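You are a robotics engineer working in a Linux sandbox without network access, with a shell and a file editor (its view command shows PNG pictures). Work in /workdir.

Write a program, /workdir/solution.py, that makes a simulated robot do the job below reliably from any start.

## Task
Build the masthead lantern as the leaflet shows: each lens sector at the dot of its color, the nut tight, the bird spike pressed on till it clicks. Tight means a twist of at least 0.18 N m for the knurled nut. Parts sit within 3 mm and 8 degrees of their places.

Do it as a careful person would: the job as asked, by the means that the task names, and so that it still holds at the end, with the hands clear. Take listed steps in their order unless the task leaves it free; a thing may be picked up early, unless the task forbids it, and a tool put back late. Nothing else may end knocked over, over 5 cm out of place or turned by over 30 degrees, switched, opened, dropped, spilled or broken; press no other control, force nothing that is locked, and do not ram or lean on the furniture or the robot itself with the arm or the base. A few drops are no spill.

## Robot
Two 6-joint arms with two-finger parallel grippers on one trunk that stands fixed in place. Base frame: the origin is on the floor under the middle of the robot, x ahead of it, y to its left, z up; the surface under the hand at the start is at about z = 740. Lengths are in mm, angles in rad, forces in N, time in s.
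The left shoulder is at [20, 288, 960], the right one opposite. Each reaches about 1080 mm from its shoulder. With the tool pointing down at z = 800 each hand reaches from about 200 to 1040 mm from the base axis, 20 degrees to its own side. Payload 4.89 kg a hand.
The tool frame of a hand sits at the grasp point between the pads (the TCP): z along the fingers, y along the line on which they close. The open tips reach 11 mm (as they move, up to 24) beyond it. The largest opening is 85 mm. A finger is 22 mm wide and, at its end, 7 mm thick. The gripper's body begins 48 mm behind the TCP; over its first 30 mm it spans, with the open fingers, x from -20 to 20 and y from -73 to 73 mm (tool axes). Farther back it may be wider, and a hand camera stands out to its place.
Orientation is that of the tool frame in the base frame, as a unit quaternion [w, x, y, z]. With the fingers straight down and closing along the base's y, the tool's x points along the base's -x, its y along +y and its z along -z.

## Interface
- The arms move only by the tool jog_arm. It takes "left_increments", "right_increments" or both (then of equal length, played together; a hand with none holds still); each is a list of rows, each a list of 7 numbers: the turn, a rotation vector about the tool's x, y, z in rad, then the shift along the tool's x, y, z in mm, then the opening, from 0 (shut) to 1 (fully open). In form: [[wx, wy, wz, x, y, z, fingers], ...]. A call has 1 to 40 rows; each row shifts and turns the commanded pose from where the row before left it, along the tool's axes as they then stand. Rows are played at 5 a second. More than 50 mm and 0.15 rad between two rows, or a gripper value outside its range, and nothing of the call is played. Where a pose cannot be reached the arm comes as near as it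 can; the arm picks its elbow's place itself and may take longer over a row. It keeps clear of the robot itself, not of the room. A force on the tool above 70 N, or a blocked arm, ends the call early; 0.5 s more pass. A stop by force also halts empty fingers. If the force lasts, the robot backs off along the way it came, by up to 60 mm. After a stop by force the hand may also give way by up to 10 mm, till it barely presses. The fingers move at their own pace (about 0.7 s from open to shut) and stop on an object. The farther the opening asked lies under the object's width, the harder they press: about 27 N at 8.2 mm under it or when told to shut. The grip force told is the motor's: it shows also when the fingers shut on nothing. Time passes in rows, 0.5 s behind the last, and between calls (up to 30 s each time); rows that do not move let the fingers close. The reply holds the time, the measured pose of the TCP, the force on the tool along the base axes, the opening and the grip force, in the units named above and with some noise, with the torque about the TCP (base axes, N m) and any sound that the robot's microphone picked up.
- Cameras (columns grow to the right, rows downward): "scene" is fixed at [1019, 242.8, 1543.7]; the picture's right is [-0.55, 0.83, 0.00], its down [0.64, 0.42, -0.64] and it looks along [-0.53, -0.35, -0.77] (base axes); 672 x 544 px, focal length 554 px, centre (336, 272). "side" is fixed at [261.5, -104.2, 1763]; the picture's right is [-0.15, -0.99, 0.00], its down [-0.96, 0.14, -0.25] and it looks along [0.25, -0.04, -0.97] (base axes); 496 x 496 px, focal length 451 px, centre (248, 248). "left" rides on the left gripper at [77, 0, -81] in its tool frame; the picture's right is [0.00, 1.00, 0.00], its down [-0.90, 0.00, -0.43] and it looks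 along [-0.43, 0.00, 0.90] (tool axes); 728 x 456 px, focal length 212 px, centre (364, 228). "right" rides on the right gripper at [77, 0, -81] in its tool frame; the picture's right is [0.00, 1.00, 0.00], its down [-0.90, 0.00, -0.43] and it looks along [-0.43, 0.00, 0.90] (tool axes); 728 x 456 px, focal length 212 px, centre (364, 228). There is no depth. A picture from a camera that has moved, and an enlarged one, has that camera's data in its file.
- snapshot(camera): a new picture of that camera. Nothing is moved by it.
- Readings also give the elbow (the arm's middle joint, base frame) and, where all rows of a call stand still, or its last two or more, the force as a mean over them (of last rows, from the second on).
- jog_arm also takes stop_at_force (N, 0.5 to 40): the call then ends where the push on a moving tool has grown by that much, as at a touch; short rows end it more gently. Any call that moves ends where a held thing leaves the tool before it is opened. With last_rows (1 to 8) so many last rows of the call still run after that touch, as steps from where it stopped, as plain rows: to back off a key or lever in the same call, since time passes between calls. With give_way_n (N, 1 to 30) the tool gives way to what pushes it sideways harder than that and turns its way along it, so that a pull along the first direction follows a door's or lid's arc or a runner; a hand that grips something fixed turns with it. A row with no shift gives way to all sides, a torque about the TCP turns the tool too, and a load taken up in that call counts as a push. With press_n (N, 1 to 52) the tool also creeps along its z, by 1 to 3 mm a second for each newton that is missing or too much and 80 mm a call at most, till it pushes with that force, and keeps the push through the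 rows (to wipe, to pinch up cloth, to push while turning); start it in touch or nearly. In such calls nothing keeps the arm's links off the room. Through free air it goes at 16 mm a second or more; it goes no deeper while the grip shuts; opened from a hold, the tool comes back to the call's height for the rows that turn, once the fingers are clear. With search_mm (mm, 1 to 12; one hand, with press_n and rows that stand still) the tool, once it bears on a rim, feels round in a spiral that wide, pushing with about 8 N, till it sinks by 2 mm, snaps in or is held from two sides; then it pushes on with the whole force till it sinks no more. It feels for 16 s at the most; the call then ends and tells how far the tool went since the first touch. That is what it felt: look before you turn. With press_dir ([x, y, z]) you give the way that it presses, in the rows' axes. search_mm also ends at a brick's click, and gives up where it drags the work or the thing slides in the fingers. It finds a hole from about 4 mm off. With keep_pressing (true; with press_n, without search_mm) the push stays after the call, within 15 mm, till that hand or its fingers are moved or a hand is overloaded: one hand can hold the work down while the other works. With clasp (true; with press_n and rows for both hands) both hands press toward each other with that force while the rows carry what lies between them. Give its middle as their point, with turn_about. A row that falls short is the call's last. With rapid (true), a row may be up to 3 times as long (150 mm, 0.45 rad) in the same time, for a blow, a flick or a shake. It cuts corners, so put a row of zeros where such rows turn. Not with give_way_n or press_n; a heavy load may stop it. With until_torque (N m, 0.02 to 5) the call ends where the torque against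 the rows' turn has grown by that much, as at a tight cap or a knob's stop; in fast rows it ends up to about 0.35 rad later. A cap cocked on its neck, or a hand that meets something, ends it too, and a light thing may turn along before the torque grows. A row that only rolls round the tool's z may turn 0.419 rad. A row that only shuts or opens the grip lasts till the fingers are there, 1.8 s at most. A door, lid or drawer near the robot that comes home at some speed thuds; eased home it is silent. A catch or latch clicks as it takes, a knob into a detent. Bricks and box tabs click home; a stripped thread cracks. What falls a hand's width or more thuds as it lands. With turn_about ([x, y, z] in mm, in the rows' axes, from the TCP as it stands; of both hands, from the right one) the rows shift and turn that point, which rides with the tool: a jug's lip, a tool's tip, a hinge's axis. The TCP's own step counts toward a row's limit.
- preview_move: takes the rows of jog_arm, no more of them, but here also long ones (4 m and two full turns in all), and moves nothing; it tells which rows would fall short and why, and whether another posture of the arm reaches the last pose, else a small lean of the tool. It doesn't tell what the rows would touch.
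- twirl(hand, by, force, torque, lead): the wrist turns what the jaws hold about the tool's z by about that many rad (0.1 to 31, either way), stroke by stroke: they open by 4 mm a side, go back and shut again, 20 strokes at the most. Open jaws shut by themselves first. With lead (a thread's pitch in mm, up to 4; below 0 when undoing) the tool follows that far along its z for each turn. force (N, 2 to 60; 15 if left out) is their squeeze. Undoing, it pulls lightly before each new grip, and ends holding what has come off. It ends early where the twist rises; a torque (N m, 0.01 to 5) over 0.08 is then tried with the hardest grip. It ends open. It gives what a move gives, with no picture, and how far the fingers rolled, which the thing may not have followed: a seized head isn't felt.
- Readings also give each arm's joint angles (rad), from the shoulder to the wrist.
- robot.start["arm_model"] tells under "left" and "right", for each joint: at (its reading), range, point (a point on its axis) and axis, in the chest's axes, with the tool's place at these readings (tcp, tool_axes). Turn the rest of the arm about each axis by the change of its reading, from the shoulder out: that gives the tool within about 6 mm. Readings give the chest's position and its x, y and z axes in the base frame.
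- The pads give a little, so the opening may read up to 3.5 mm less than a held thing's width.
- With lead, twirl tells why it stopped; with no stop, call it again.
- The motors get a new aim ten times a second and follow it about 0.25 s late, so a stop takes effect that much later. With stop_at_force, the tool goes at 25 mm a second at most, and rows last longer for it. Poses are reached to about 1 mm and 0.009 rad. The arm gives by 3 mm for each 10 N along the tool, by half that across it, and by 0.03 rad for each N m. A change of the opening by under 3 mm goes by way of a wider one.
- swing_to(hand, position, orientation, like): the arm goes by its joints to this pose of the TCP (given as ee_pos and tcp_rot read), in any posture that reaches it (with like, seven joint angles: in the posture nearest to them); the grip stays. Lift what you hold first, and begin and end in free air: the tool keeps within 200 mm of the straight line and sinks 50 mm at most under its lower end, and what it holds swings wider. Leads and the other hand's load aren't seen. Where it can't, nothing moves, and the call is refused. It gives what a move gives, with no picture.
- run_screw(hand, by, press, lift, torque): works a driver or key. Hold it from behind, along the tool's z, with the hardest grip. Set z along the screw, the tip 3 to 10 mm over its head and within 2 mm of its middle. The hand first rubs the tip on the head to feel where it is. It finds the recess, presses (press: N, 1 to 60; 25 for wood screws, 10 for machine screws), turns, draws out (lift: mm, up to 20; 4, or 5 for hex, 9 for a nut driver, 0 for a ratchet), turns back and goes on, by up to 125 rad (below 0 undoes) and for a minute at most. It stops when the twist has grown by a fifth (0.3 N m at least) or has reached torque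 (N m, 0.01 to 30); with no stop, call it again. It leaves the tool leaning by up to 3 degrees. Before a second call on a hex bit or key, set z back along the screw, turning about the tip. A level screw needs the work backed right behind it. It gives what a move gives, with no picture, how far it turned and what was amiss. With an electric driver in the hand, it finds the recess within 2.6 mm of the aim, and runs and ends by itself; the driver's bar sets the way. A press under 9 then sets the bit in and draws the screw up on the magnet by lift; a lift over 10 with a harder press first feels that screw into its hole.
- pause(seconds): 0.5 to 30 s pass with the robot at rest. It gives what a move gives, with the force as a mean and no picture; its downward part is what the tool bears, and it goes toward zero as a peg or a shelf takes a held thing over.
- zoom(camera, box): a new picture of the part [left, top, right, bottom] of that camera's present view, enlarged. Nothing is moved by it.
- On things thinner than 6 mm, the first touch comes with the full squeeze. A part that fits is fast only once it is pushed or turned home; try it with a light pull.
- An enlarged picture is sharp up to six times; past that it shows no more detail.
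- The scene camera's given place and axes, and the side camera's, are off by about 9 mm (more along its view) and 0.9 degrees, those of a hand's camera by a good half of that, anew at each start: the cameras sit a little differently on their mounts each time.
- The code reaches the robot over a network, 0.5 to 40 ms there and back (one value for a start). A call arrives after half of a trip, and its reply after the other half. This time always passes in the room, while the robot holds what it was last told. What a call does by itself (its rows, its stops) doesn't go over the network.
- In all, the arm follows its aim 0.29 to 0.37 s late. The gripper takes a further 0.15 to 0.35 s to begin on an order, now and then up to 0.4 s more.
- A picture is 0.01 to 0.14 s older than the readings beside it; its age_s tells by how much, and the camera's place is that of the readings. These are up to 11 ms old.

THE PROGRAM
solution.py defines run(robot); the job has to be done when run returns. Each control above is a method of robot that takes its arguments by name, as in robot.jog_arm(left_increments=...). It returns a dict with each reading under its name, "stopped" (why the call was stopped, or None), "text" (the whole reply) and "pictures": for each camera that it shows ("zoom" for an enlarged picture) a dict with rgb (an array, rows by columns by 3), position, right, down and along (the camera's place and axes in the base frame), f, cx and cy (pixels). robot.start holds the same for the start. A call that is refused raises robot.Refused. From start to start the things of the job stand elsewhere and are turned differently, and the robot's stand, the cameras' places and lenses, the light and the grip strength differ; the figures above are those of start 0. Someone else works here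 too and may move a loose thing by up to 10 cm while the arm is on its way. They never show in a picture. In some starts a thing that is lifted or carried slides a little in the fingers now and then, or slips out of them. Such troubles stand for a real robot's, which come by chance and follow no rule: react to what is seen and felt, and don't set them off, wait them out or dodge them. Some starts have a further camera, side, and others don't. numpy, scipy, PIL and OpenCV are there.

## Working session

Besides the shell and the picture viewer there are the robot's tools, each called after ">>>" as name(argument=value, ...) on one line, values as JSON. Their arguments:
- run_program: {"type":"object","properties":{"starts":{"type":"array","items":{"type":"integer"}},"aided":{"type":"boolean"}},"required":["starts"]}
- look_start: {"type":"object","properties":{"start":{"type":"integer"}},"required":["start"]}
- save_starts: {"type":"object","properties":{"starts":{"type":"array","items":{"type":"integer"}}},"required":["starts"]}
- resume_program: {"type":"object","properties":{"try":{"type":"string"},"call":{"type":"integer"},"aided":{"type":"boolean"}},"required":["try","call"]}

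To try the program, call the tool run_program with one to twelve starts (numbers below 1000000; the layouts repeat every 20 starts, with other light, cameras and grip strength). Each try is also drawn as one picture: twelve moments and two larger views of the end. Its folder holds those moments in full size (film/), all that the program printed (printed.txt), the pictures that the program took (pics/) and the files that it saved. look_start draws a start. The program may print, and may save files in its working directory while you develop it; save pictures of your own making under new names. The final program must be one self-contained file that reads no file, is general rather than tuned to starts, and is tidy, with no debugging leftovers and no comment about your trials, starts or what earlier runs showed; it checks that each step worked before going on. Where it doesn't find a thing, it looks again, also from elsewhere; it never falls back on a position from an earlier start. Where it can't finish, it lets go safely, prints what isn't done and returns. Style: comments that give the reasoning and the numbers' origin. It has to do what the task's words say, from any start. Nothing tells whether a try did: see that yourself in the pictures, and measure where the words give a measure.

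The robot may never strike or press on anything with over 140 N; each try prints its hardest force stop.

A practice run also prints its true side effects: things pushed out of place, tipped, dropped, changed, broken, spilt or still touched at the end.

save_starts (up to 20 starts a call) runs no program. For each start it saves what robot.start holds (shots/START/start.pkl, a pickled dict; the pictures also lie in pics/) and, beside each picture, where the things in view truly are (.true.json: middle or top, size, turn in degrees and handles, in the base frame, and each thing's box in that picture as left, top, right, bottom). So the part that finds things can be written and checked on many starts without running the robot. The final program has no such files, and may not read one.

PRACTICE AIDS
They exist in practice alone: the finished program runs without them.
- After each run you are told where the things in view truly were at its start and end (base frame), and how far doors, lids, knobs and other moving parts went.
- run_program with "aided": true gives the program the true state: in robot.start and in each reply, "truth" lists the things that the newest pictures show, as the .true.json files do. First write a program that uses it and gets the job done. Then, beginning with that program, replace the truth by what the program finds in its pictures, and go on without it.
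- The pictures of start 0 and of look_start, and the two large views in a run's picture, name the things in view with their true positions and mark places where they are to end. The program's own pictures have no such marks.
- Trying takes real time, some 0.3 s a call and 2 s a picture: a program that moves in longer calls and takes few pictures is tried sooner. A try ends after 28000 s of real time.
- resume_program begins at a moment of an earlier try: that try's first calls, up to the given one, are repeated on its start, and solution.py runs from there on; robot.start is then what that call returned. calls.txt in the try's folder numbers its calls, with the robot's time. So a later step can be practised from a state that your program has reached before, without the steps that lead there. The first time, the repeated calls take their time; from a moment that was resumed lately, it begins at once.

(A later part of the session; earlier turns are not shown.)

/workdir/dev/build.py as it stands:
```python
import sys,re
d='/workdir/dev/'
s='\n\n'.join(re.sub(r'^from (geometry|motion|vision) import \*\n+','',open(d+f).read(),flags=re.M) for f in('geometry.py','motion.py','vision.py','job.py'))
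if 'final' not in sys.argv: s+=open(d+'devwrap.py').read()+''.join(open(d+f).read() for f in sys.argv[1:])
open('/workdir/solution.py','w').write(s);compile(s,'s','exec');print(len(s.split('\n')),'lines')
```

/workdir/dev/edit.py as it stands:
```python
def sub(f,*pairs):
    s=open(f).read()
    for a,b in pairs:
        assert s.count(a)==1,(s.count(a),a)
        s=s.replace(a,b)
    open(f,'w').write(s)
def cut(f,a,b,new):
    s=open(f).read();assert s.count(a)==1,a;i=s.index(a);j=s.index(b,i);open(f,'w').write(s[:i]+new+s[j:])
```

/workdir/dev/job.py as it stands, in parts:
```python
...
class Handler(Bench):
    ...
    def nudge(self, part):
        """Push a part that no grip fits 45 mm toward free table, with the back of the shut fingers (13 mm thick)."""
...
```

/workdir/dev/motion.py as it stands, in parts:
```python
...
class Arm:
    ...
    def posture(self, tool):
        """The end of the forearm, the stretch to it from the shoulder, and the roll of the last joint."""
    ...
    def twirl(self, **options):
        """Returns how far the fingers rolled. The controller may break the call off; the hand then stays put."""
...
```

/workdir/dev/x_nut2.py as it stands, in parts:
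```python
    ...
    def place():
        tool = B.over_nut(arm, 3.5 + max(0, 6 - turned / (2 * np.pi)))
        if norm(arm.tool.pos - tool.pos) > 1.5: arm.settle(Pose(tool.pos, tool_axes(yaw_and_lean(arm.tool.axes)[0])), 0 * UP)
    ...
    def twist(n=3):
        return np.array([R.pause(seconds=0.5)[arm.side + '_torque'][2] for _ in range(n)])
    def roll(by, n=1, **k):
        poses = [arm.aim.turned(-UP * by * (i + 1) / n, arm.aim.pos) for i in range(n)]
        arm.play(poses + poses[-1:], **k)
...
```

```bash
cd /workdir/dev; cat geometry.py motion.py devwrap.py
```

```text
from contextlib import suppress
from dataclasses import dataclass
from functools import cache
from itertools import islice, product

import cv2
import numpy as np
from scipy.optimize import least_squares
from scipy.spatial import cKDTree
from scipy.spatial.transform import Rotation

UP = np.array([0.0, 0.0, 1.0])
deg = np.radians
norm = np.linalg.norm


class Trouble(Exception):
    """A step cannot be done, and trying again would not help."""


class Blocked(Trouble):
    """An arm did not get where it was sent."""


class Dropped(Exception):
    """The part is no longer between the fingers."""


def spin(vector):
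    return Rotation.from_rotvec(vector).as_matrix()


def rotvec(matrix):
    return Rotation.from_matrix(matrix).as_rotvec()


def heading(angle):
    return np.array([np.cos(angle), np.sin(angle), 0.0])


def wrap(angle):
    return (angle + np.pi) % (2 * np.pi) - np.pi


def apart(a, b):
    """Distance seen from above."""
    return norm(a[..., :2] - b[..., :2], axis=-1)


def grid(reach, step):
    ticks = np.arange(-int(reach / step), int(reach / step) + 1) * step
    return np.array(list(product(ticks, ticks, [0.0])))


class Pose:
    def __init__(self, pos, axes=np.eye(3)):
        self.pos, self.axes = np.array(pos, float), axes

    def __matmul__(self, other):
        return Pose(self.out(other.pos), self.axes @ other.axes)

    def out(self, points):
        return points @ self.axes.T + self.pos

    def into(self, points):
        return (points - self.pos) @ self.axes

    def inverse(self):
        return Pose(-self.pos @ self.axes, self.axes.T)

    def shifted(self, by):
        return Pose(self.pos + by, self.axes)

    def turned(self, by, about):
        turn = spin(by)
        return Pose(about + turn @ (self.pos - about), turn @ self.axes)

    def angle_to(self, other):
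        return norm(rotvec(self.axes.T @ other.axes))

    def gap_to(self, other):
        """One figure for shift and turn: the turn counts as much as it moves a point 60 mm out."""
        return norm(self.pos - other.pos) + 60 * self.angle_to(other)

    @property
    def yaw(self):
        return np.arctan2(self.axes[1, 0], self.axes[0, 0])
from geometry import *


def tool_axes(yaw, lean=0.0):
    """Fingers down, camera behind the heading `yaw`; `lean` swings the fingertips forward."""
    return spin(UP * yaw) @ np.diag([-1.0, 1.0, -1.0]) @ spin([0.0, -lean, 0.0])


def yaw_and_lean(axes):
    yaw = np.arctan2(-axes[0, 1], axes[1, 1])
    return yaw, np.arctan2(axes[:, 2] @ heading(yaw), -axes[2, 2])


def fingertip(width):
    """How far the tips reach past the TCP: they swing on a 57 mm link, from 24 mm shut to 11 mm open."""
    sine = width / 114.3 - 0.092
    return 24.3 - 57.15 * (1 - np.sqrt(1 - sine ** 2))


@cache
def gripper_hull(width):
    """Points that fill the fingers, their links, the body, the camera and the flange (tool frame)."""
    half = width / 2
    boxes = [(-11, 11, half, half + 13, -15, fingertip(width)),
             (-14, 14, half, 35 + 0.37 * width, -40, -15),
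             (-20, 20, 0, 60 + 0.15 * width, -80, -48),
             (-52, 37, 0, 37, -120, -80),
             (37, 100, 0, 25, -120, -80),
             (-37, 37, 0, 37, -240, -120)]
    points = np.vstack([list(product(*(np.linspace(a, b, int((b - a) / 15) + 2) for a, b in zip(box[::2], box[1::2]))))
                        for box in boxes])
    return np.vstack([points, points * [1, -1, 1]])


WRIST_HULL = grid(50, 25) - 55 * UP


def camera_pose(picture):
    left, _, right = np.linalg.svd(np.array([picture[key] for key in ("right", "down", "along")]).T)
    return Pose(picture["position"], left @ right)


class Arm:
    """One arm: where it is, where it was told to be, and the rows that take it elsewhere."""
    NEAREST, LONGEST = 290, 800

    def __init__(self, robot, side):
        self.robot, self.side = robot, side
        self.sign = 1 if side == "left" else -1
        start = robot.start
        self.pivot = np.add(start["chest position"],
                            np.array(start["arm_model"][side]["point"][0]) @ start["chest axes"])
        self.opening, self.heard_snap = 85.0, False
        self.read(start)
        self.aim = self.tool
        self.lens = start["pictures"][side]
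        self.camera = self.tool.inverse() @ camera_pose(self.lens)
        self.mount, self.table_tint = np.zeros(6), np.zeros(2, np.float32)

    def read(self, reply):
        w, x, y, z = reply[self.side + "_tcp_rot"]
        self.tool = Pose(reply[self.side + "_ee_pos"], Rotation.from_quat([x, y, z, w]).as_matrix())
        self.force = np.array(reply[self.side + "_force"])
        self.width, self.squeeze = reply[self.side + "_width"], reply[self.side + "_finger_force"]
        self.stopped = reply["stopped"]
        self.overloaded = "limit" in (self.stopped or "")
        self.heard_snap |= "snap" in str(reply.get("heard"))

    def out_to_wrist(self, tool):
        return (tool.pos - 242 * tool.axes[:, 2] - self.pivot) * [1, 1, 0]

    def azimuth(self, tool):
        out = self.out_to_wrist(tool)
        return np.arctan2(out[1], out[0]) + self.sign * np.arcsin(min(1, 134 / norm(out)))

    def facing(self, point):
        """The yaw at which the last joint is in the middle of its range when the hand is over this point."""
        return self.azimuth(Pose(point, tool_axes(0)))

    def posture(self, tool):
        """The end of the forearm, the stretch to it from the shoulder, and the roll of the last joint."""
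        across = heading(self.azimuth(tool) + np.pi / 2)
        link = np.cross(tool.axes[:, 2], across)
        link /= norm(link)
        wrist = tool.pos - 242 * tool.axes[:, 2] - 100 * link
        stretch = norm(np.cross(wrist - self.pivot, across))
        return wrist, stretch, np.arctan2(tool.axes[:, 1] @ link, -tool.axes[:, 0] @ link)

    def reaches(self, tool):
        _, stretch, roll = self.posture(tool)
        return norm(self.out_to_wrist(tool)) > self.NEAREST - 5 and stretch < self.LONGEST and abs(roll) < 2.9

    def hull(self, tool, opening):
        wrist = self.posture(tool)[0]
        return np.vstack([tool.out(gripper_hull(round(opening))), wrist + WRIST_HULL])

    def within_reach(self, tool):
        """The pose, moved straight toward the shoulder or away from it as far as the arm's reach asks."""
        out = self.out_to_wrist(tool)
        return tool.shifted(out / norm(out) * (max(0, self.NEAREST - norm(out))
                                               - 1.3 * max(0, self.posture(tool)[1] - self.LONGEST + 5)))

    def between(self, begin, end, step, turn=0.13):
        """Poses after `begin` up to `end`, turning the way that doesn't wind the last joint to its stop."""
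        angles, rests = [], []
        for pose in (begin, end):
            yaw, lean = yaw_and_lean(pose.axes)
            middle = self.azimuth(pose) if begin.angle_to(end) > 0.15 or not angles else angles[0][0]
            angles.append(np.array([middle + wrap(yaw - middle), lean]))
            rests.append(rotvec(tool_axes(yaw, lean).T @ pose.axes))
        count = 1 + int(max(norm(end.pos - begin.pos) / step,
                            (norm(angles[1] - angles[0]) + norm(rests[1] - rests[0])) / turn))
        return [Pose(pos, tool_axes(*angle) @ spin(rest)) for pos, angle, rest in
                zip(*(np.linspace(*ends, count + 1)[1:] for ends in ((begin.pos, end.pos), angles, rests)))]

    def rows(self, poses):
        steps = [a.inverse() @ b for a, b in zip([self.aim] + poses, poses)]
        return [[round(float(v), 6) for v in (*rotvec(s.axes), *s.pos, self.opening / 85)] for s in steps]

    def can_visit(self, tools):
        """Ask the robot itself, which also knows its body and the other arm."""
        poses = [self.aim]
        for tool in tools:
            poses += [self.within_reach(pose) for pose in self.between(poses[-1], tool, 200, 0.6)[:-1]] + [tool]
        try:
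            reply = self.robot.preview_move(**{self.side + "_increments": self.rows(poses[1:])})
        except self.robot.Refused:
            return True
        return "fall short" not in reply["text"]

    def play(self, poses, **options):
        """One row for each pose. True if none was stopped and the hand is where it was sent."""
        for first in range(0, len(poses), 40):
            some = poses[first:first + 40]
            self.read(self.robot.jog_arm(**{self.side + "_increments": self.rows(some)}, **options))
            self.aim = some[-1]
            miss = max(norm(self.tool.pos - self.aim.pos), 100 * self.tool.angle_to(self.aim))
            if self.stopped or miss > 1.8:
                self.aim = self.tool
            if self.stopped or miss > 6:
                return False
        return True

    def move(self, *corners, step=40.0, **options):
        poses = [self.aim]
        for corner in corners:
            poses += self.between(poses[-1], corner, step)
        return self.play(poses[1:] + poses[-1:], **options)

    def touch(self, by, force, step=5.0):
        """Move straight till something pushes back with this force. True if the move was stopped."""
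        begin = self.aim
        self.move(begin.shifted(by), step=step, stop_at_force=force)
        if self.stopped:
            self.aim = begin.shifted(by * ((self.tool.pos - begin.pos) @ by) / (by @ by))
        return bool(self.stopped)

    def settle(self, tool, point):
        """Bring `point` (tool frame) right over its place. The joints stick, so each try comes from 5 mm above."""
        arrived = self.move(tool, step=5, stop_at_force=8)
        for _ in range(3):
            error = tool.out(point) - self.tool.out(point)
            if not arrived or norm(error * [1, 1, 0.6]) < 0.5:
                break
            aim = self.aim.shifted(0.3 * error)
            arrived = self.move(aim.shifted(5 * UP), aim.shifted(5 * UP), aim)
        return arrived

    def back_off(self, by):
        """Move away from a thing. Losing touch with it can end the call, and the move is then taken up again."""
        goal = self.aim.shifted(by)
        if not self.move(goal, step=12):
            self.move(goal, step=12)

    def press_down(self, force):
        self.play([self.aim] * 8, press_n=force, press_dir=[float(v) for v in -UP @ self.aim.axes], keep_pressing=True)
        self.aim = self.tool

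    def twirl(self, **options):
        """Returns how far the fingers rolled. The controller may break the call off; the hand then stays put."""
        try:
            reply = self.robot.twirl(hand=self.side, **options)
        except self.robot.Refused:
            reply = self.robot.pause(seconds=0.5)
        self.read(reply)
        self.aim, self.opening = self.tool, max(self.width, 34)
        return reply.get("fingers rolled", 0)

    def grip(self, opening):
        self.opening = float(np.clip(opening, 0, 85))
        self.play([self.aim] * 3)

    def picture(self, point, reach):
        """An enlarged picture of what lies within `reach` mm of the point."""
        seen = (self.tool @ self.camera).into(point)
        half = np.array(self.lens["rgb"].shape[1::-1]) / 2
        box = half * np.clip(reach * self.lens["f"] / seen[2] / half[1], 1 / 6, 1)
        middle = np.clip([self.lens["cx"], self.lens["cy"]] + self.lens["f"] * seen[:2] / seen[2], box, 2 * half - box)
        reply = self.robot.zoom(camera=self.side, box=[*map(float, middle - box), *map(float, middle + box)])
        hull = gripper_hull(round(self.width))
        fingers = [self.tool.out(hull[(hull[:, 2] > -45) & (hull[:, 1] * side >= 0)]) for side in (-1, 1)]
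        return dict(reply["pictures"]["zoom"], fingers=fingers)


# ---- practice logging ----
import pickle, sys, time, traceback, builtins
_run = run
class _Proxy:
    def __init__(s, robot):
        s.r = robot; s.start = robot.start; s.Refused = robot.Refused; s.log = []; s.n = 0; s.t = 0; s.truth = robot.start.get('truth')
    def tag(s):
        f = sys._getframe(2); names = []; part = ''
        while f and f.f_code.co_name not in ('build', 'run'):
            names.append(f.f_code.co_name)
            if f.f_code.co_name in ('advance', 'trial'): part = f.f_locals['part'].kind
            f = f.f_back
        return part + ':' + '/'.join(n for n in names[::-1] if n not in ('advance', 'trial', 'experiment', 'play', 'move', 'picture', 'view', '<listcomp>', 'explore', 'mount', 'wrapper'))
    def __getattr__(s, name):
        def f(**k):
            r = getattr(s.r, name)(**k)
            e = {a: b for a, b in r.items() if a not in ('pictures', 'text')}
            e['msg'] = ' | '.join(l for l in r['text'].split('\n') if not l.startswith(('left_', 'right_', 'chest', 't:')))
            e['call'] = name; e['args'] = {a: (b if not a.endswith('increments') else len(b)) for a, b in k.items()}; e['tag'] = s.tag()
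            s.t = r.get('t', s.t)
            for c, p in (r.get('pictures') or {}).items():
                s.n += 1; fn = f'i{s.n:03d}.jpg'; cv2.imwrite(fn, p['rgb'][..., ::-1], [cv2.IMWRITE_JPEG_QUALITY, 97])
                e['pic'] = {a: b for a, b in p.items() if a != 'rgb'}; e['pic']['file'] = fn
                arm = s.b.arms[k['camera'] == 'right']
                e.update(side=arm.side, mount=arm.mount, tint=arm.table_tint, pos=arm.tool.pos, axes=arm.tool.axes)
            if 'truth' in r: s.truth = r['truth']
            s.log.append(e); return r
        return f
    def note(s, *a, **k):
        s.log.append(dict(call='note', tag=s.tag(), t=s.t, msg=' '.join(str(x) for x in a), **k))
def run(robot):
    global print
    np.set_printoptions(precision=2, suppress=True)
    R = _Proxy(robot); t0 = time.process_time()
    print = R.note
    init = Builder.__init__
    def grab(self, robot): init(self, robot); R.b = self
    Builder.__init__ = grab
    def spy(name, show):
        inner = globals()[name]
        def wrapper(*a, **k):
            out = inner(*a, **k); msg = show(a, out)
            if msg: R.note('#' + name, msg)
            return out
        globals()[name] = wrapper
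    def pp(p): return f'{p.pos.round(1)} y{np.degrees(p.yaw):.1f} zz{p.axes[2, 2]:.2f}'
    spy('detect', lambda a, o: o and a[1] + ' ' + '; '.join(f'{s:.2f} {pp(p)}' for s, p in o[:2]))
    spy('detect_base', lambda a, o: o and f'{o[0]:.2f} {pp(o[1])}')
    spy('adjust', lambda a, o: 'failed' if o[0] is None else f'{len(a[0])} {o[0][:3]} {np.degrees(o[0][3:])} {pp(o[1])} {o[2]:.2f}')
    def spym(name, show):
        inner = getattr(Builder, name)
        def wrapper(self, *a, **k):
            out = inner(self, *a, **k); R.note('#' + name, show(self, a, out), base=(self.base.pos, self.base.axes), hold=self.hold and (self.hold.pos, self.hold.axes)); return out
        setattr(Builder, name, wrapper)
    spym('track_base', lambda b, a, o: f'{bool(o)} {pp(b.base)}')
    spym('measure_hold', lambda b, a, o: f'{b.hold.pos} {pp(b.arm.tool @ b.hold)}')
    spym('plan', lambda b, a, o: 'none none' if not o else f'{b.arm.side} {o[0].pos.round()} {np.degrees(yaw_and_lean(o[0].axes)).round()} w{o[1]:.0f} tilt{np.degrees(a[0].tilt(a[0].pose)):.0f} {o[3]}')
    spym('identify', lambda b, a, o: '; '.join(f'{p.kind} {p.pose and p.middle.round()}' for p in b.parts if not p.seated))
    spym('lower_into_groove', lambda b, a, o: f'{o} {b.bottom():.1f}')
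    spym('thread_on_rod', lambda b, a, o: f'{o} {b.bottom():.1f}')
    spym('out_of_seat', lambda b, a, o: f'{a[0].kind} off {o:.1f}')
    spym('take', lambda b, a, o: f'{bool(b.held)}')
    spym('take_back', lambda b, a, o: f'{a[0].kind} {bool(b.held)}')
    try:
        if 'experiment' in globals(): experiment(R, Builder(R))
        else: _run(R)
    except Exception as e:
        R.note('EXC', traceback.format_exc()); builtins.print('EXC', repr(e)[:80])
    builtins.print('t', round(R.t), 'cpu', round(time.process_time() - t0), 'pics', R.n)
    pickle.dump(R.log, open('log.pkl', 'wb'))
```

```bash
cd /workdir/dev; cat x_nut2.py; cat st.py; cat lg.py; cat dg.py; ls /workdir/runs | tail -30
```

```text
def experiment(R, B):
    import builtins
    B.explore()
    def seat(part):
        while not part.seated or B.held:
            with suppress(Dropped): B.advance(B.held or part)
    B.nudge(B.parts[1]); B.nudge(B.parts[0])
    for i in (5, 7, 8, 9): seat(B.parts[i])
    holder, arm = B.hold_base(), B.arm
    B.track_base(); turned = 0
    arm.opening = 38; arm.move(B.over_nut(arm, 25), step=20)
    def place():
        tool = B.over_nut(arm, 3.5 + max(0, 6 - turned / (2 * np.pi)))
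        if norm(arm.tool.pos - tool.pos) > 1.5: arm.settle(Pose(tool.pos, tool_axes(yaw_and_lean(arm.tool.axes)[0])), 0 * UP)
    for _ in range(7):
        place(); turned += arm.twirl(by=5.2, lead=1, torque=0.1)
        if arm.stopped: break
    def T(n): return [t for t in R.truth if n in t['name']][0]['yaw']
    def twist(n=3):
        return np.array([R.pause(seconds=0.5)[arm.side + '_torque'][2] for _ in range(n)])
    def roll(by, n=1, **k):
        poses = [arm.aim.turned(-UP * by * (i + 1) / n, arm.aim.pos) for i in range(n)]
        arm.play(poses + poses[-1:], **k)
    builtins.print('free', twist(6), R.log[-1]['msg'][:200])
    tool = B.over_nut(arm, 3.5); arm.settle(Pose(tool.pos, tool_axes(arm.facing(tool.pos) + 2.0)), 0 * UP)
    arm.grip(0); out = []; top = 0
    for i in range(60):
        roll(0.15 if top < .04 else 0.06); t = twist(); top = abs(t.mean()); out.append(f"{np.degrees(arm.tool.yaw):.0f}/{T('nut'):.0f}/{t.mean():.2f}")
        if top > .36 or abs(arm.posture(arm.aim)[2]) > 2.3 and i > 5: break
    builtins.print('G', arm.squeeze, 'b', T('base'), ' '.join(out)); out = []
    arm.grip(38); builtins.print('open', T('nut'), twist(4)); arm.grip(0)
    for i in range(10):
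        roll(-0.06); t = twist(); out.append(f"{np.degrees(arm.tool.yaw):.0f}/{T('nut'):.0f}/{t.mean():.2f}")
    builtins.print('back', ' '.join(out))
    arm.grip(38); arm.settle(Pose(tool.pos, tool_axes(arm.facing(tool.pos) + 1.5)), 0 * UP); arm.grip(0)
    for i in range(4):
        roll(0.6, 12, until_torque=.24); builtins.print('until', f"{np.degrees(arm.tool.yaw):.0f}/{T('nut'):.0f}", arm.stopped and arm.stopped[:60], twist(4))
        arm.grip(38); arm.grip(0)
    B.let_go(38); B.release_base(holder)
from d2 import *
import re
# story: notes with the true state of the part at work
def story(run,t0=0,t1=1e9,pat=''):
    tr=[];last=''
    for e in load(run):
        if 'truth' in e: tr=e['truth']
        if e['call']!='note' or not t0<=e['t']<=t1: continue
        m=e['msg'];k=e['tag'].split(':')[0]
        if not k or m.startswith(('#track_base True','#measure','#take True','#detect_base')): continue
        T=' '.join(f"({x['centre'][0]:.0f},{x['centre'][1]:.0f},{x['centre'][2]-740:.0f} y{x['yaw']:.0f} t{x['tilt']})" for x in tr if kindof(x['name'])==k)
        m=re.sub(r'\.\d*(?=[ \]])','',re.sub(r' +',' ',m.replace('[ ','['))) if not m.startswith('#detect') else re.sub(r'\.\d?(?=[ \]])','',re.sub(r' +',' ',m.replace('[ ','[')))
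        m=m.replace('#detect '+k,'det').replace('#detect ','det:')
        s=f"{e['t']:.0f} {k[:3]} {e['tag'].split('/')[-1].split(':')[-1][:6]} {m[:95]} {T if T!=last else ''}";last=T
        if re.search(pat,s): print(s)
if __name__=='__main__': story(sys.argv[1],*map(float,sys.argv[2:4]),*sys.argv[4:])
import pickle,sys,re,glob,numpy as np
def short(m): return re.sub(r"(left|right) joints allow[^|]*\|?|stopped in |the force on the tool |; the commanded pose.*|\((left|right) hand\)|changed by as much as was asked",'',m)
def load(run): return pickle.load(open(f'/workdir/runs/{run}/log.pkl','rb'))
def runs(first,last=None): return [p.split('/')[-2] for p in sorted(glob.glob('/workdir/runs/*/log.pkl'),key=lambda p:(p.split('/')[-2][:3],int(p.split('start')[-1].split('/')[0]))) if int(first)<=int(p.split('/')[-2][:3])<=int(last or first)]
if __name__=='__main__':
    # lg.py RUN t0 t1 [regex on line] [truth name]
    L=load(sys.argv[1]);t0,t1=float(sys.argv[2]),float(sys.argv[3]);pat=sys.argv[4] if len(sys.argv)>4 else '';name=sys.argv[5] if len(sys.argv)>5 else None;t=0
    for i,e in enumerate(L):
        t=e.get('t',t)
        if not t0<=t<=t1: continue
        a=e.get('args',{});side='left' if any('left' in str(x) for x in list(a)+list(a.values())) else 'right'
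        tag=e['tag'].split(':');s=f"{t:.1f} {tag[0]}:{'/'.join(x[:7] for x in tag[1].split('/')[-2:] if x)} "+(e['pic']['file'] if 'pic' in e else '')
        if side+'_ee_pos' in e: s+=f"{side[0]} {e[side+'_ee_pos']} F{e[side+'_force']} w{e[side+'_width']}"
        s+=' '+(short(e['msg'])[-700 if 'EXC' in e['msg'] else 0:][:700 if e['call']=='note' else 130] if e['call']!='zoom' else '')
        if name and 'truth' in e: s+=' '+' '.join(f"{x['centre']} y{x['yaw']} t{x['tilt']}" for x in e['truth'] if name in x['name'])
        s=re.sub(' +',' ',s.replace(', ',','))
        if re.search(pat,('N ' if e['call']=='note' else '')+s): print(s)
from lg import *
def digest(run,tw=True):
    L=load(run);out=[];last=None;picks={};tws=[]
    for e in L:
        m=e['msg'];k=e['tag'].split(':')[0][:3];t=round(e.get('t',0) or 0)
        if e['call']=='note':
            if m.startswith('#plan'): picks[k]=picks.get(k,0)+1
            if m.startswith('#plan') and not m.endswith('mount'): out.append(f'{t}{k}:'+m.split()[-1]+m.split()[-2][4:])
            if m.startswith(('#take False','#take_back','X ')): out.append(f'{t}{k}:'+m.strip('#'))
            if re.match('#(track_base|thread_on_rod|lower_into_groove) False',m): out.append(f'{t}{k}:{m[1:7]}-'+m.split()[-1]*(m[2]!='r'))
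            if m.startswith('#adjust') and (m.endswith('failed') or float(m.split()[-1])>.3): out.append('adj'+m.split()[-1])
            g=re.search(r'(\w)\w+ off ([\d.]+|inf)$',m)
            if g and float(g[2])>(9 if k=='nut' else 2.7): out.append(f'{t}{k}:{g[1]}off{g[2]}')
            if 'slipped' in m: out.append(f'{t}{k}:SLIP')
            if m.startswith(('EXC','Not done','Stopped')): out.append(m.strip().split('\n')[-1][-110:])
        else:
            if e['call']=='twirl': tws.append(f"{e.get('fingers rolled',0):.1f}"+('!' if e['stopped'] else ''))
            h=re.search(r'heard: ([^|]*)',m)
            if h and 'thud' not in h[1]: out.append(f'{t}{k}:'+h[1].strip())
            if e.get('stopped') and 'release_base' not in e['tag'] and not re.search('as much as was asked|torque asked|held thing left',e['stopped']): out.append(f"{t}{k}:[{e['tag'].split('/')[-1][-12:]} {short(e['stopped'])[-45:]}]")
            if 'out of reach' in m: out.append(f'{t}{k}:reach')
    p=' '.join(f'{k}x{n}' for k,n in picks.items() if n>1+(k=='cor'))
    return f"{run[4:]} t{t} {p} | {' '.join(out)} | {' '.join(tws) if tw else ''}"
if __name__=='__main__':
    for r in runs(*sys.argv[1:]): print(digest(r)[:1500])
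024_start33
024_start35
024_start38
025_start4
025_start9
026_start14
026_start15
026_start16
026_start17
026_start18
026_start19
027_start14
028_start14
028_start18
028_start33
028_start35
029_start17
029_start30
029_start33
029_start35
030_start14
030_start15
030_start17
030_start18
030_start19
030_start30
030_start33
030_start35
031_start17
031_start19
```

```bash
cd /workdir/dev; cat vision.py
```

```text
from motion import *

def circle(radius, z, centre=(0.0, 0.0), half=np.pi):
    count = max(20, int(2 * half * radius / 1.5))
    angle = (np.arange(count) + 0.5) / count * 2 * half - half
    cos, sin = np.cos(angle), np.sin(angle)
    return np.c_[centre[0] + radius * cos, centre[1] + radius * sin, z + 0 * cos, -sin, cos, 0 * cos]

def line(a, b):
    length = norm(np.subtract(b, a))
    points = np.linspace(a, b, int(length / 1.5) + 4)[1:-1]
    return np.c_[points, np.tile(np.subtract(b, a) / length, (len(points), 1))]

class Shape:
    """A body of revolution, or a slice of one, given by its section as (radius, height) corners."""

    def __init__(self, section, half=np.pi, marks=(), rims=None):
        section = np.array(section, float)
        self.radius, self.height = section.max(0)
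        self.half = half
        self.sides = list(zip(section, np.roll(section, -1, 0))) if rims is None else []
        self.solid = np.zeros((int(self.height * 5) + 3, int(self.radius * 5) + 3), np.uint8)
        cv2.fillPoly(self.solid, [np.round(section * 5 + [0, 1]).astype(np.int32)], 1)
        self.solid = cv2.erode(self.solid, np.ones((3, 3), np.uint8))
        self.rims = [(r, z) for r, z in (section if rims is None else rims) if r > 0]
        edges = [circle(r, z, half=half) for r, z in self.rims]
        self.middle = np.array([0.0, 0.0, self.height / 2])
        if half < np.pi:
            self.middle[0] = (self.radius + section[:, 0].min() * np.cos(half)) / 2
            edges += [line(heading(end) * a[0] + UP * a[1], heading(end) * b[0] + UP * b[1])
                      for a, b in self.sides for end in (-half, half)]
        self.edges = np.vstack(edges + list(marks))
        self.hull = np.array([r * heading(angle) + z * UP for r, z in section for angle in np.linspace(-half, half, 41)])
        rows, columns = np.nonzero(self.solid)
        some = np.linspace(0, len(rows) - 1, 60).astype(int)
        angle = (np.arange(60) * 0.618 % 1 * 2 - 1) * half
        self.body = np.c_[columns[some] * np.cos(angle), columns[some] * np.sin(angle), rows[some] - 1] / 5

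    def contains(self, points):
        x, y, z = np.moveaxis(points, -1, 0)
        row = np.clip(np.round(z * 5 + 1), 0, self.solid.shape[0] - 1).astype(int)
        column = np.clip(np.round(np.hypot(x, y) * 5), 0, self.solid.shape[1] - 1).astype(int)
        return (self.solid[row, column] > 0) & (np.abs(np.arctan2(y, x)) < self.half - 0.01 * (self.half < np.pi))

    def outline(self, eye):
        """Points and directions of the edges that can be seen from `eye` (the shape's own frame)."""
        edges = [self.edges]
        for a, b in self.sides:
            run, rise = b - a
            if rise > 2:
                cosine = (a[0] + run / rise * (eye[2] - a[1])) / (np.hypot(*eye[:2]) + 1e-9)
                for angle in np.arccos(cosine) * np.array([-1, 1]) if abs(cosine) < 1 else ():
                    angle = wrap(angle + np.arctan2(eye[1], eye[0]))
                    if abs(angle) <= self.half:
                        edges.append(line(heading(angle) * a[0] + UP * a[1], heading(angle) * b[0] + UP * b[1]))
        edges = np.vstack(edges)
        return edges[~self.contains(sight_lines(edges, eye, np.geomspace(1, 70, 36))).any(1)]

def sight_lines(edges, eye, lengths):
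    rays = eye - edges[:, :3]
    return edges[:, None, :3] + (rays / norm(rays, axis=1, keepdims=True))[:, None] * lengths[:, None]

class Stack:
    """Several (shape, pose) that move as one and hide each other."""
    middle = np.zeros(3)

    def __init__(self, pieces):
        self.pieces = pieces

    def outline(self, eye):
        parts = []
        for shape, pose in self.pieces:
            edges = shape.outline(pose.into(eye))
            edges = np.c_[pose.out(edges[:, :3]), edges[:, 3:] @ pose.axes.T]
            for other, place in self.pieces:
                if other is not shape or place is not pose:
                    edges = edges[~other.contains(place.into(sight_lines(edges, eye, np.arange(1, 120, 2.5)))).any(1)]
            parts.append(edges)
        return np.vstack(parts)

def sample(image, pixels):
    flat = pixels.reshape(-1, pixels.shape[-2], 2).astype(np.float32)
    values = np.concatenate([cv2.remap(image, flat[i:i + 30000], None, cv2.INTER_LINEAR)
                             for i in range(0, len(flat), 30000)])
    return values.reshape(pixels.shape[:-1] + image.shape[2:])

def doubled(vectors):
    """A direction and its opposite are the same edge, so they are compared at twice their angle."""
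    x, y = np.moveaxis(vectors, -1, 0)
    return np.stack([x * x - y * y, 2 * x * y], -1) / (x * x + y * y + 1e-12)[..., None]

TINT = np.float32([[-1, 0, 1], [-0.5, 1, -0.5]]) + np.float32([[0.26], [-0.055]]) / 3

def log_colour(rgb):
    return np.log(rgb.astype(np.float32) + 12)

class View:
    """A picture with its camera and its edges."""

    def __init__(self, picture, mount, table_tint):
        self.nominal = camera_pose(picture)
        self.remount(mount)
        self.fingers = picture["fingers"]
        self.focal, self.centre = picture["f"], np.array([picture["cx"], picture["cy"]]) - 0.5
        self.colour = cv2.GaussianBlur(log_colour(picture["rgb"]), (0, 0), 1.0)
        self.tint = self.colour @ TINT.T - table_tint
        dx, dy = (cv2.Sobel(self.colour, cv2.CV_32F, *order, scale=1 / 8) for order in ((1, 0), (0, 1)))
        strongest = np.argmax(dx ** 2 + dy ** 2, axis=2)[..., None]
        dx, dy = (np.take_along_axis(d, strongest, 2)[..., 0] for d in (dx, dy))
        slope = np.hypot(dx, dy)
        floor = max(2.5 * np.median(slope), 0.006)
        rows, columns = np.nonzero(cv2.Canny((dx * 1e4).astype(np.int16), (dy * 1e4).astype(np.int16),
                                             floor * 1e4, floor * 2e4, L2gradient=True))
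        across = np.c_[dx[rows, columns], dy[rows, columns]] / slope[rows, columns, None]
        pixels = np.c_[columns, rows]
        before, at, after = sample(slope, pixels[:, None] + across[:, None] * [[-1], [0], [1]]).T
        shift = np.clip((after - before) / (2 * (2 * at - before - after) + 1e-9), -0.6, 0.6)
        self.points, self.along = pixels + across * shift[:, None], across[:, ::-1] * [1, -1]
        self.slants = doubled(self.along)
        self.field = np.zeros(slope.shape + (2,), np.float32)
        self.field[rows, columns] = self.slants
        self.cache = {}
        self.middle = np.array(slope.shape[::-1]) / 2

    def remount(self, mount):
        self.camera = self.nominal @ Pose(mount[:3], spin(mount[3:]))

    def project(self, points):
        seen = self.camera.into(points)
        return self.centre + self.focal * seen[..., :2] / np.maximum(seen[..., 2:], 1)

    def hit(self, pixels, z):
        rays = (pixels - self.centre) / self.focal @ self.camera.axes.T[:2] + self.camera.axes[:, 2]
        return self.camera.pos + rays * (z - self.camera.pos[2]) / np.minimum(rays[..., 2:], -0.01)

    def shows(self, pixels, border=2):
        return ((pixels > border) & (pixels < np.array(self.field.shape[1::-1]) - 1 - border)).all(-1)

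    def scale(self, point):
        return self.focal / self.camera.into(point)[2]

    def trace(self, shape, pose):
        edges = shape.outline(pose.into(self.camera.pos))
        points = pose.out(edges[:, :3])
        pixels = self.project(points)
        along = self.project(points + 0.1 * edges[:, 3:] @ pose.axes.T) - pixels
        length = norm(along, axis=1)
        keep = length > 0.025 * self.scale(pose.pos)
        return points[keep], pixels[keep], along[keep] / length[keep, None]

    def nearest(self, pixels, along, reach):
        """For each outline point, the nearest edge that runs the same way within some 20 degrees."""
        if reach not in self.cache:
            self.cache[reach] = cKDTree(np.c_[self.points, self.slants * reach * 1.4])
        distance, index = self.cache[reach].query(np.c_[pixels, doubled(along) * reach * 1.4],
                                                  distance_upper_bound=reach)
        found = np.isfinite(distance)
        return found, self.points[index[found]]

def fit(view, shape, pose, freedom, reaches=(5, 3, 2, 1.5)):
    """Pull the outline onto the picture's edges. The rows of `freedom` are the likely errors (shift, turn)."""
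    gone = np.zeros(len(freedom))
    for reach in reaches:
        points, pixels, along = view.trace(shape, pose)
        middle = pose.out(shape.middle)
        normal = along[:, ::-1] * [1, -1]
        moves = freedom[:, None, :3] + np.cross(freedom[:, None, 3:], points - middle)
        slopes = ((view.project(points + 0.01 * moves) - pixels) * normal).sum(-1).T * 100
        step = np.zeros(len(freedom))
        for _ in range(4):
            found, edge = view.nearest(pixels + normal * (slopes @ step)[:, None], along, reach)
            gap, slope = ((edge - pixels[found]) * normal[found]).sum(1), slopes[found]
            weight = 0.3 / (1 + ((gap - slope @ step) / (0.4 * reach)) ** 2)
            step = np.linalg.solve((slope.T * weight) @ slope + np.eye(len(step)), (slope.T * weight) @ gap - gone)
        gone += step
        twist = step @ freedom
        pose = pose.turned(twist[3:], middle).shifted(twist[:3])
    return pose, support(view, shape, pose)

def support(view, shape, pose):
    """The share of the outline that lies on edges."""
    _, pixels, along = view.trace(shape, pose)
    return view.nearest(pixels, along, 1.5)[0].mean()

def sweep(view, shape, pose, shifts, blur):
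    """How well the outline lies on edges after each of the shifts; `blur` in mm."""
    points, _, along = view.trace(shape, pose)
    some = np.linspace(0, len(points) - 1, 80).astype(int)
    sigma = max(1.0, blur * view.scale(pose.pos))
    if ("field", round(sigma)) not in view.cache:
        view.cache["field", round(sigma)] = cv2.GaussianBlur(view.field, (0, 0), round(sigma)) * round(sigma) * 2.5
    values = sample(view.cache["field", round(sigma)], view.project(points[some] + shifts[:, None]))
    return np.minimum((values * doubled(along[some])).sum(-1), 1).mean(1)

def best_of(view, shape, poses, reach, step):
    """The pose and level shift, out of all those given, whose outline lies best on edges."""
    shifts = grid(reach, step)
    scores = np.array([sweep(view, shape, pose, shifts, 0.7 * step) for pose in poses])
    which, where = np.unravel_index(np.argmax(scores), scores.shape)
    return poses[which].shifted(shifts[where]), scores[which, where]

def freedom(x=0, y=0, z=0, tilt=0, yaw=0):
    return np.diag([x, y, z, tilt, tilt, yaw]).astype(float)

DOTS = dict(red=deg(56.25), green=deg(-56.25), white=np.pi)
def mirrored(half, height):
    """A section whose upper half is the mirror image of the lower one, given from outside to inside."""
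    outer, inner = half
    return (outer + [(r, height - z) for r, z in outer[::-1]]
            + [(r, height - z) for r, z in inner] + inner[::-1])

LENS = [(25.2, 0), (26, 1.2)], [(23.6, 0), (22.5, 1.5)]
SHAPES = dict(
    base=Shape([(0, 0), (46, 0), (46, 6), (30, 6), (30, 22), (26, 22), (26, 59), (0, 59)], rims=[(45.6, 5.5)],
               marks=[circle(5, 6.4, 38 * heading(a)) for a in DOTS.values()]),
    driver=Shape(mirrored(([(14, 0), (15, 1.3)], [(4.5, 0), (3.3, 1.2)]), 22), marks=[circle(r, z) for r in (7, 9) for z in (0, 22)]),
    core=Shape(mirrored(([(9.5, 0), (10, 0.7)], [(4.5, 0), (3.3, 1.2)]), 22)),
    deck=Shape(mirrored(([(20.1, 0), (22, 1.9), (22, 5), (28.4, 5), (29, 5.7)], [(4.5, 0), (3.4, 1.3)]), 19)),
    anchor=Shape(mirrored(LENS, 33)),
    hood=Shape([(20.1, 0), (22, 1.9), (22, 5), (28.4, 5), (29, 5.7), (29, 12), (27, 14), (3.4, 14), (3.4, 1.3), (4.5, 0)]),
    nut=Shape(mirrored(([(12.3, 0), (13, 1)], [(3.5, 0)]), 11)),
    spike=Shape([(9, 0), (9, 14.3), (7.5, 15.8), (3.2, 15.8), (1.1, 52), (0, 52), (0, 0)]),
    red=Shape(mirrored(LENS, 44), deg(52.7)),
    white=Shape(mirrored(LENS, 44), deg(64)))
SHAPES["green"] = SHAPES["red"]
ONE_WAY_UP = "hood", "spike"
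DOT = Shape([(0, 0), (1, 0), (1, 1), (0, 1)], rims=[(5, 0)])
ROD = Shape([(0, 0), (3, 0), (3, 124), (0, 124)])
SHAPES["spike"].middle = 8 * UP
SHAPES["base"].body = circle(41, 6)[:, :3]

TINTS = dict(base=(-0.9, -0.12, -0.06, 0.15), hood=(-0.7, -0.12, -0.06, 0.12), driver=(0.3, 2, -0.2, 0.2),
             core=(-0.9, -0.08, -0.1, 0.25), spike=(-0.4, -0.08, -0.06, 0.06), white=(-0.3, -0.04, -0.08, 0.05),
             anchor=(-0.2, 0.03, -0.06, 0.05), deck=(-0.35, 0.45, -0.1, 0.05),
             nut=(-2.5, -0.6, 0.12, 0.6), red=(-3, -0.35, -1.5, -0.15), green=(-0.4, 1, 0.12, 2))
DOT_SHAPE = Shape([(0, 0), (30, 0), (30, 22), (26, 22), (26, 59), (0, 59)], rims=[],
                  marks=[circle(5, 6.4, 38 * heading(a)) for a in DOTS.values()])

def tinted(tint, kind):
    low, high, least, most = TINTS[kind]
    return (tint[..., 0] > low) & (tint[..., 0] < high) & (tint[..., 1] > least) & (tint[..., 1] < most)

def bare(tint):
    return (np.abs(tint) < [0.1, 0.05]).all(-1)

def peaks(image, spacing, least):
    """Row and column of each local maximum, the highest first."""
    found = np.argwhere((image == cv2.dilate(image, np.ones((spacing, spacing)))) & (image > least))
    return found[np.argsort(-image[tuple(found.T)])]

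def patches(view, kind, table_z, known):
    """Pixels in the middle of patches of this kind's tint and size that stand out from the table around them (it
    is bluer in the shade) and belong neither to the fingers nor to the `known` things, given as clouds of points."""
    scale = view.scale(view.hit(view.middle, table_z))
    if "foreground" not in view.cache:
        small = cv2.resize(view.tint, None, fx=0.2 / scale, fy=0.2 / scale, interpolation=cv2.INTER_AREA)
        table = bare(small).astype(np.float32)
        share = cv2.GaussianBlur(table, (0, 0), 6)
        around = cv2.GaussianBlur(small * table[..., None], (0, 0), 6) / (share[..., None] + 0.02)
        around, share = (cv2.resize(a, view.tint.shape[1::-1]) for a in (around, share))
        differs = norm(cv2.GaussianBlur(view.tint, (0, 0), 0.6 * scale) - around, axis=2)
        view.cache["foreground"] = (differs > 0.045) & (share > 0.2)
    mask = (view.cache["foreground"] & tinted(view.tint, kind)).astype(np.float32)
    for cloud in view.fingers + known:
        cloud = cloud[view.camera.into(cloud)[:, 2] > 20]
        if len(cloud):
            corners = cv2.convexHull(view.project(cloud).astype(np.int32))
            cv2.polylines(cv2.fillConvexPoly(mask, corners, 0), [corners], True, 0, int(5 * scale))
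    small = cv2.resize(mask, None, fx=0.5 / scale, fy=0.5 / scale, interpolation=cv2.INTER_AREA)
    blur = 0.3 * SHAPES[kind].radius
    fill = cv2.GaussianBlur(small, (0, 0), blur) - cv2.GaussianBlur(small, (0, 0), 3 * blur)
    return (peaks(fill, 7, 0.08)[:, ::-1] + 0.5) * 2 * scale

def ring_centres(view, shape, pose, table_z):
    """Hough vote: every edge points at the two places where the axis would be if it were one of the shape's rims."""
    cell, cells = 1.5, 600
    corner = view.hit(view.middle, table_z)[:2] - cell * cells / 2
    votes = np.zeros(cells * cells)
    for radius, z in shape.rims:
        z = table_z + pose.out(UP * z)[2]
        points = view.hit(view.points, z)[:, :2]
        along = view.hit(view.points + view.along, z)[:, :2] - points
        length = norm(along, axis=1)
        for side in (-radius, radius):
            index = np.round((points + along[:, ::-1] * [side, -side] / length[:, None] - corner) / cell).astype(int)
            inside = ((index >= 0) & (index < cells)).all(1)
            votes += np.bincount(index[inside] @ [cells, 1], length[inside], cells * cells)
    votes = cv2.GaussianBlur(votes.reshape(cells, cells), (0, 0), 1.2)
    found = peaks(votes, 9, 0)
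    return np.c_[corner + cell * found, np.full(len(found), table_z)]

def surrounded(view, spot, radius):
    """Parts stand on bare table; the parts printed on the leaflet have paper around them."""
    pixels = view.project(spot + circle(radius + 12, 0)[:, :3])
    shown = view.shows(pixels)
    return (bare(sample(view.tint, pixels)) & shown).sum() > 0.4 * max(shown.sum(), len(shown) / 2)

def resting(kind, fallen):
    """The ways a part can lie on a table, its middle over the origin, each with the turns worth trying."""
    shape = SHAPES[kind]
    around = deg(np.arange(0, 360, 10))
    ways = [(0, 0, around if shape.half < np.pi else [0])]
    if fallen and shape.half < np.pi:
        ways += [(-np.pi / 2, 0, around[:18])] + [(np.pi / 2, roll, around[:18]) for roll in (0, -0.2, 0.2)]
    elif fallen:
        ways += [(np.pi, 0, [0])] * (kind == "hood") + [(np.pi / 2, 0, around)]
    for pitch, roll, turns in ways:
        axes = spin([0, pitch, 0]) @ spin(UP * roll)
        middle = axes @ shape.middle * bool(pitch)
        pose = Pose([-middle[0], -middle[1], -(shape.hull @ axes[2]).min()], axes)
        yield [pose.turned(UP * turn, 0 * UP) for turn in turns]

def settle_on_table(view, kind, pose):
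    """The pose refined, and its support (0 if the colour is wrong)."""
    shape = SHAPES[kind]
    turns = shape.half < np.pi or abs(pose.axes[2, 2]) < 0.9
    middle = pose.out(shape.middle)
    pose, _ = best_of(view, shape, [pose.turned(UP * turn, middle) for turn in deg(np.arange(-8, 9, 2) if turns else [0])], 2, 0.5)
    free = freedom(2, 2, yaw=0.1 * turns)
    if shape.half < np.pi and pose.axes[2, 0] < -0.5:
        free[3] = 0.1 * np.r_[pose.axes @ np.cross(UP, shape.middle), pose.axes[:, 2]]
    pose, share = fit(view, shape, pose, free)
    pixels = view.project(pose.out(shape.body))
    pixels = pixels[view.shows(pixels)]
    return pose, share * (len(pixels) > 30 and tinted(np.median(sample(view.tint, pixels), axis=0), kind))

def prop_up(view, kind, pose, table_z):
    """The best (support, pose) for a part that is roughly so, but propped up by something."""
    shape, found = SHAPES[kind], []
    middle = pose.out(shape.middle)
    for tip in [0 * UP] + [deg(size) * heading(a) for size in (12, 28) for a in deg(range(0, 360, 45))]:
        guess = pose.turned(tip, middle)
        ray = view.camera.pos - middle
        guess = guess.shifted(ray / ray[2] * (table_z + 1 - guess.out(shape.hull)[:, 2].min()))
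        found.append(best_of(view, shape, [guess], 6, 1)[::-1])
    fits = [fit(view, shape, guess, freedom(2, 2, 2, 0.1, 0.1), (8, 5, 3, 2, 1.5))[::-1]
            for _, guess in sorted(found, key=lambda item: -item[0])[:4]]
    return max(fits, key=lambda item: item[0])

def turn_to_dots(view, pose, reach):
    """Turn the base till its dots lie on red, green and white patches; also tells about how many do."""
    yaws = pose.yaw + np.arange(-reach, reach, deg(1))
    angles = yaws[:, None] + list(DOTS.values())
    points = pose.pos + 6.4 * UP + 38 * np.stack([np.cos(angles), np.sin(angles), 0 * angles], -1)
    pixels = view.project(points[:, :, None] + grid(3.5, 1.75))
    tint = sample(view.tint, pixels)
    flange = np.percentile(sample(view.colour, view.project(pose.out(SHAPES["base"].body))).mean(-1), 35)
    white = (sample(view.colour, pixels[:, 2]).mean(-1) > flange + 0.6) & (np.abs(tint[:, 2, :, 1]) < 0.12)
    seen = np.stack([tinted(tint[:, 0], "red"), tinted(tint[:, 1], "green"), white], 1) & view.shows(pixels)
    score = seen.mean(2) @ [1, 1, 0.8]
    best = np.flatnonzero(score > score.max() - 0.05)
    return Pose(pose.pos, spin(UP * yaws[best[len(best) // 2]])), score.max()

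def locate_dots(view, base):
    """Each dot that shows clearly: the view, the dot's place on the base and its pixel."""
    for angle in DOTS.values():
        place = 38 * heading(angle) + 6.3 * UP
        pose, share = fit(view, DOT, Pose(base.out(place)), freedom(2, 2), (5, 3, 2))
        if share > 0.7:
            yield view, place, view.project(pose.pos)

def adjust(seen):
    """From (view, base as it appears there): the camera's mounting error, the base's true pose, and the misfit in mm."""
    def unpack(unknowns):
        for view, _ in seen:
            view.remount(unknowns[:6])
        return Pose(unknowns[6:9], spin(UP * unknowns[9]))

    def misfit(unknowns):
        base = unpack(unknowns)
        errors = [(view.project(base.out(place)) - pixel) / view.scale(base.out(place)) for view, place, pixel in dots]
        return [*np.ravel(errors) / 0.1, *unknowns[:3] / 4, *unknowns[3:6] / 0.01]

    unknowns = [0] * 6 + [*seen[0][1].pos, seen[0][1].yaw]
    for _ in range(2):
        dots = [dot for view, base in seen for dot in locate_dots(view, base)]
        if len(dots) < 12:
            return None, None, np.inf
        best = least_squares(misfit, unknowns, x_scale=[1] * 3 + [0.01] * 3 + [1] * 3 + [0.01], loss="soft_l1")
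        unknowns, base = best.x, unpack(best.x)
        seen = [(view, base) for view, _ in seen]
    return unknowns[:6], base, 0.1 * np.percentile(np.abs(best.fun[:-6]), 85)

def candidates(view, kind, poses, table_z, allowed, known=()):
    """Spots worth a closer look, each with the poses to try there and how far off it may be."""
    shape = SHAPES[kind]
    if abs(poses[0].axes[2, 2]) < 0.9:
        middle = poses[0].out(shape.middle)[2]
        for pixel in patches(view, kind, table_z, list(known)):
            spot = view.hit(pixel, table_z + middle) - UP * middle
            if allowed(spot) and surrounded(view, spot, shape.radius):
                yield spot, poses, 6 + 0.45 * shape.radius
        return
    bodies = np.array([pose.out(shape.body) for pose in poses])
    for spot in ring_centres(view, shape, poses[0], table_z)[:100]:
        share = tinted(sample(view.tint, view.project(spot + bodies)), kind).mean(1)
        likely = [poses[i] for i in np.argsort(-share)[:8] if share[i] > 0.35]
        if likely and allowed(likely[0].out(shape.middle) + spot) and surrounded(view, spot, shape.radius):
            yield spot, likely, 3

def detect(view, kind, table_z, fallen=False, allowed=lambda spot: True, known=()):
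    """Every (support, pose) at which a part of this kind may be resting on the table, the best first."""
    shape, found = SHAPES[kind], []
    for way in resting(kind, fallen):
        for spot, poses, reach in islice(candidates(view, kind, way, table_z, allowed, known), 5):
            pose, score = best_of(view, shape, [pose.shifted(spot) for pose in poses], reach, 1.5)
            if score > 0.15:
                pose, share = settle_on_table(view, kind, pose)
                if share > 0.3:
                    found.append((share - 0.1 * (pose.axes[2, 2] < -0.9), pose))
    return sorted(found, key=lambda item: -item[0])


def detect_base(view, table_z, allowed=lambda spot: True):
    """The best (support, pose) of the base, or None. The camera may sit a centimetre off along its view, so
    several distances are tried."""
    shape, found = SHAPES["base"], []
    for z in table_z + np.array([0, -6, 6, -12, 12]):
        for spot, _, _ in islice(candidates(view, "base", [Pose(0 * UP)], z, allowed), 2):
            pose, _ = fit(view, shape, Pose(spot), freedom(2, 2, 2))
            pose, dots = turn_to_dots(view, pose, np.pi)
            if dots > 0.7:
                pose, share = fit(view, shape, pose, freedom(2, 2, 2, yaw=0.05), (8, 5, 3, 2, 1.5))
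                found.append((share * min(1, turn_to_dots(view, pose, deg(4))[1] / 1.5), pose))
    best = max(found, key=lambda hit: hit[0], default=(0, None))
    return best if best[0] > 0.3 else None
```

```bash
cd /workdir/dev; python - <<'E'
from edit import *
sub('x_nut2.py',("    B.nudge(B.parts[1]); B.nudge(B.parts[0])\n",""),
("""    for _ in range(7):
        place(); turned += arm.twirl(by=5.2, lead=1, torque=0.1)
        if arm.stopped: break
""","""    for _ in range(10):
        place(); turned += arm.twirl(by=5.2 if turned < 40 else 2, lead=1, torque=0.09)
        if arm.stopped: break
    builtins.print('turned', turned, arm.stopped)
"""),
("roll(0.15 if top < .04 else 0.06)","roll(0.15 if top < .04 else 0.05)"),
("if top > .36 or abs(arm.posture(arm.aim)[2]) > 2.3 and i > 5: break","hi = locals().get('hi', 0) + (top > .15)\n        if top > .36 or hi > 10 or abs(arm.posture(arm.aim)[2]) > 2.3 and i > 5: break"),
("""    builtins.print('G', arm.squeeze,""","""    builtins.print('decay', twist(10))
    builtins.print('G', arm.squeeze,"""))
E
python build.py x_nut2.py
```

```text
1732 lines
```

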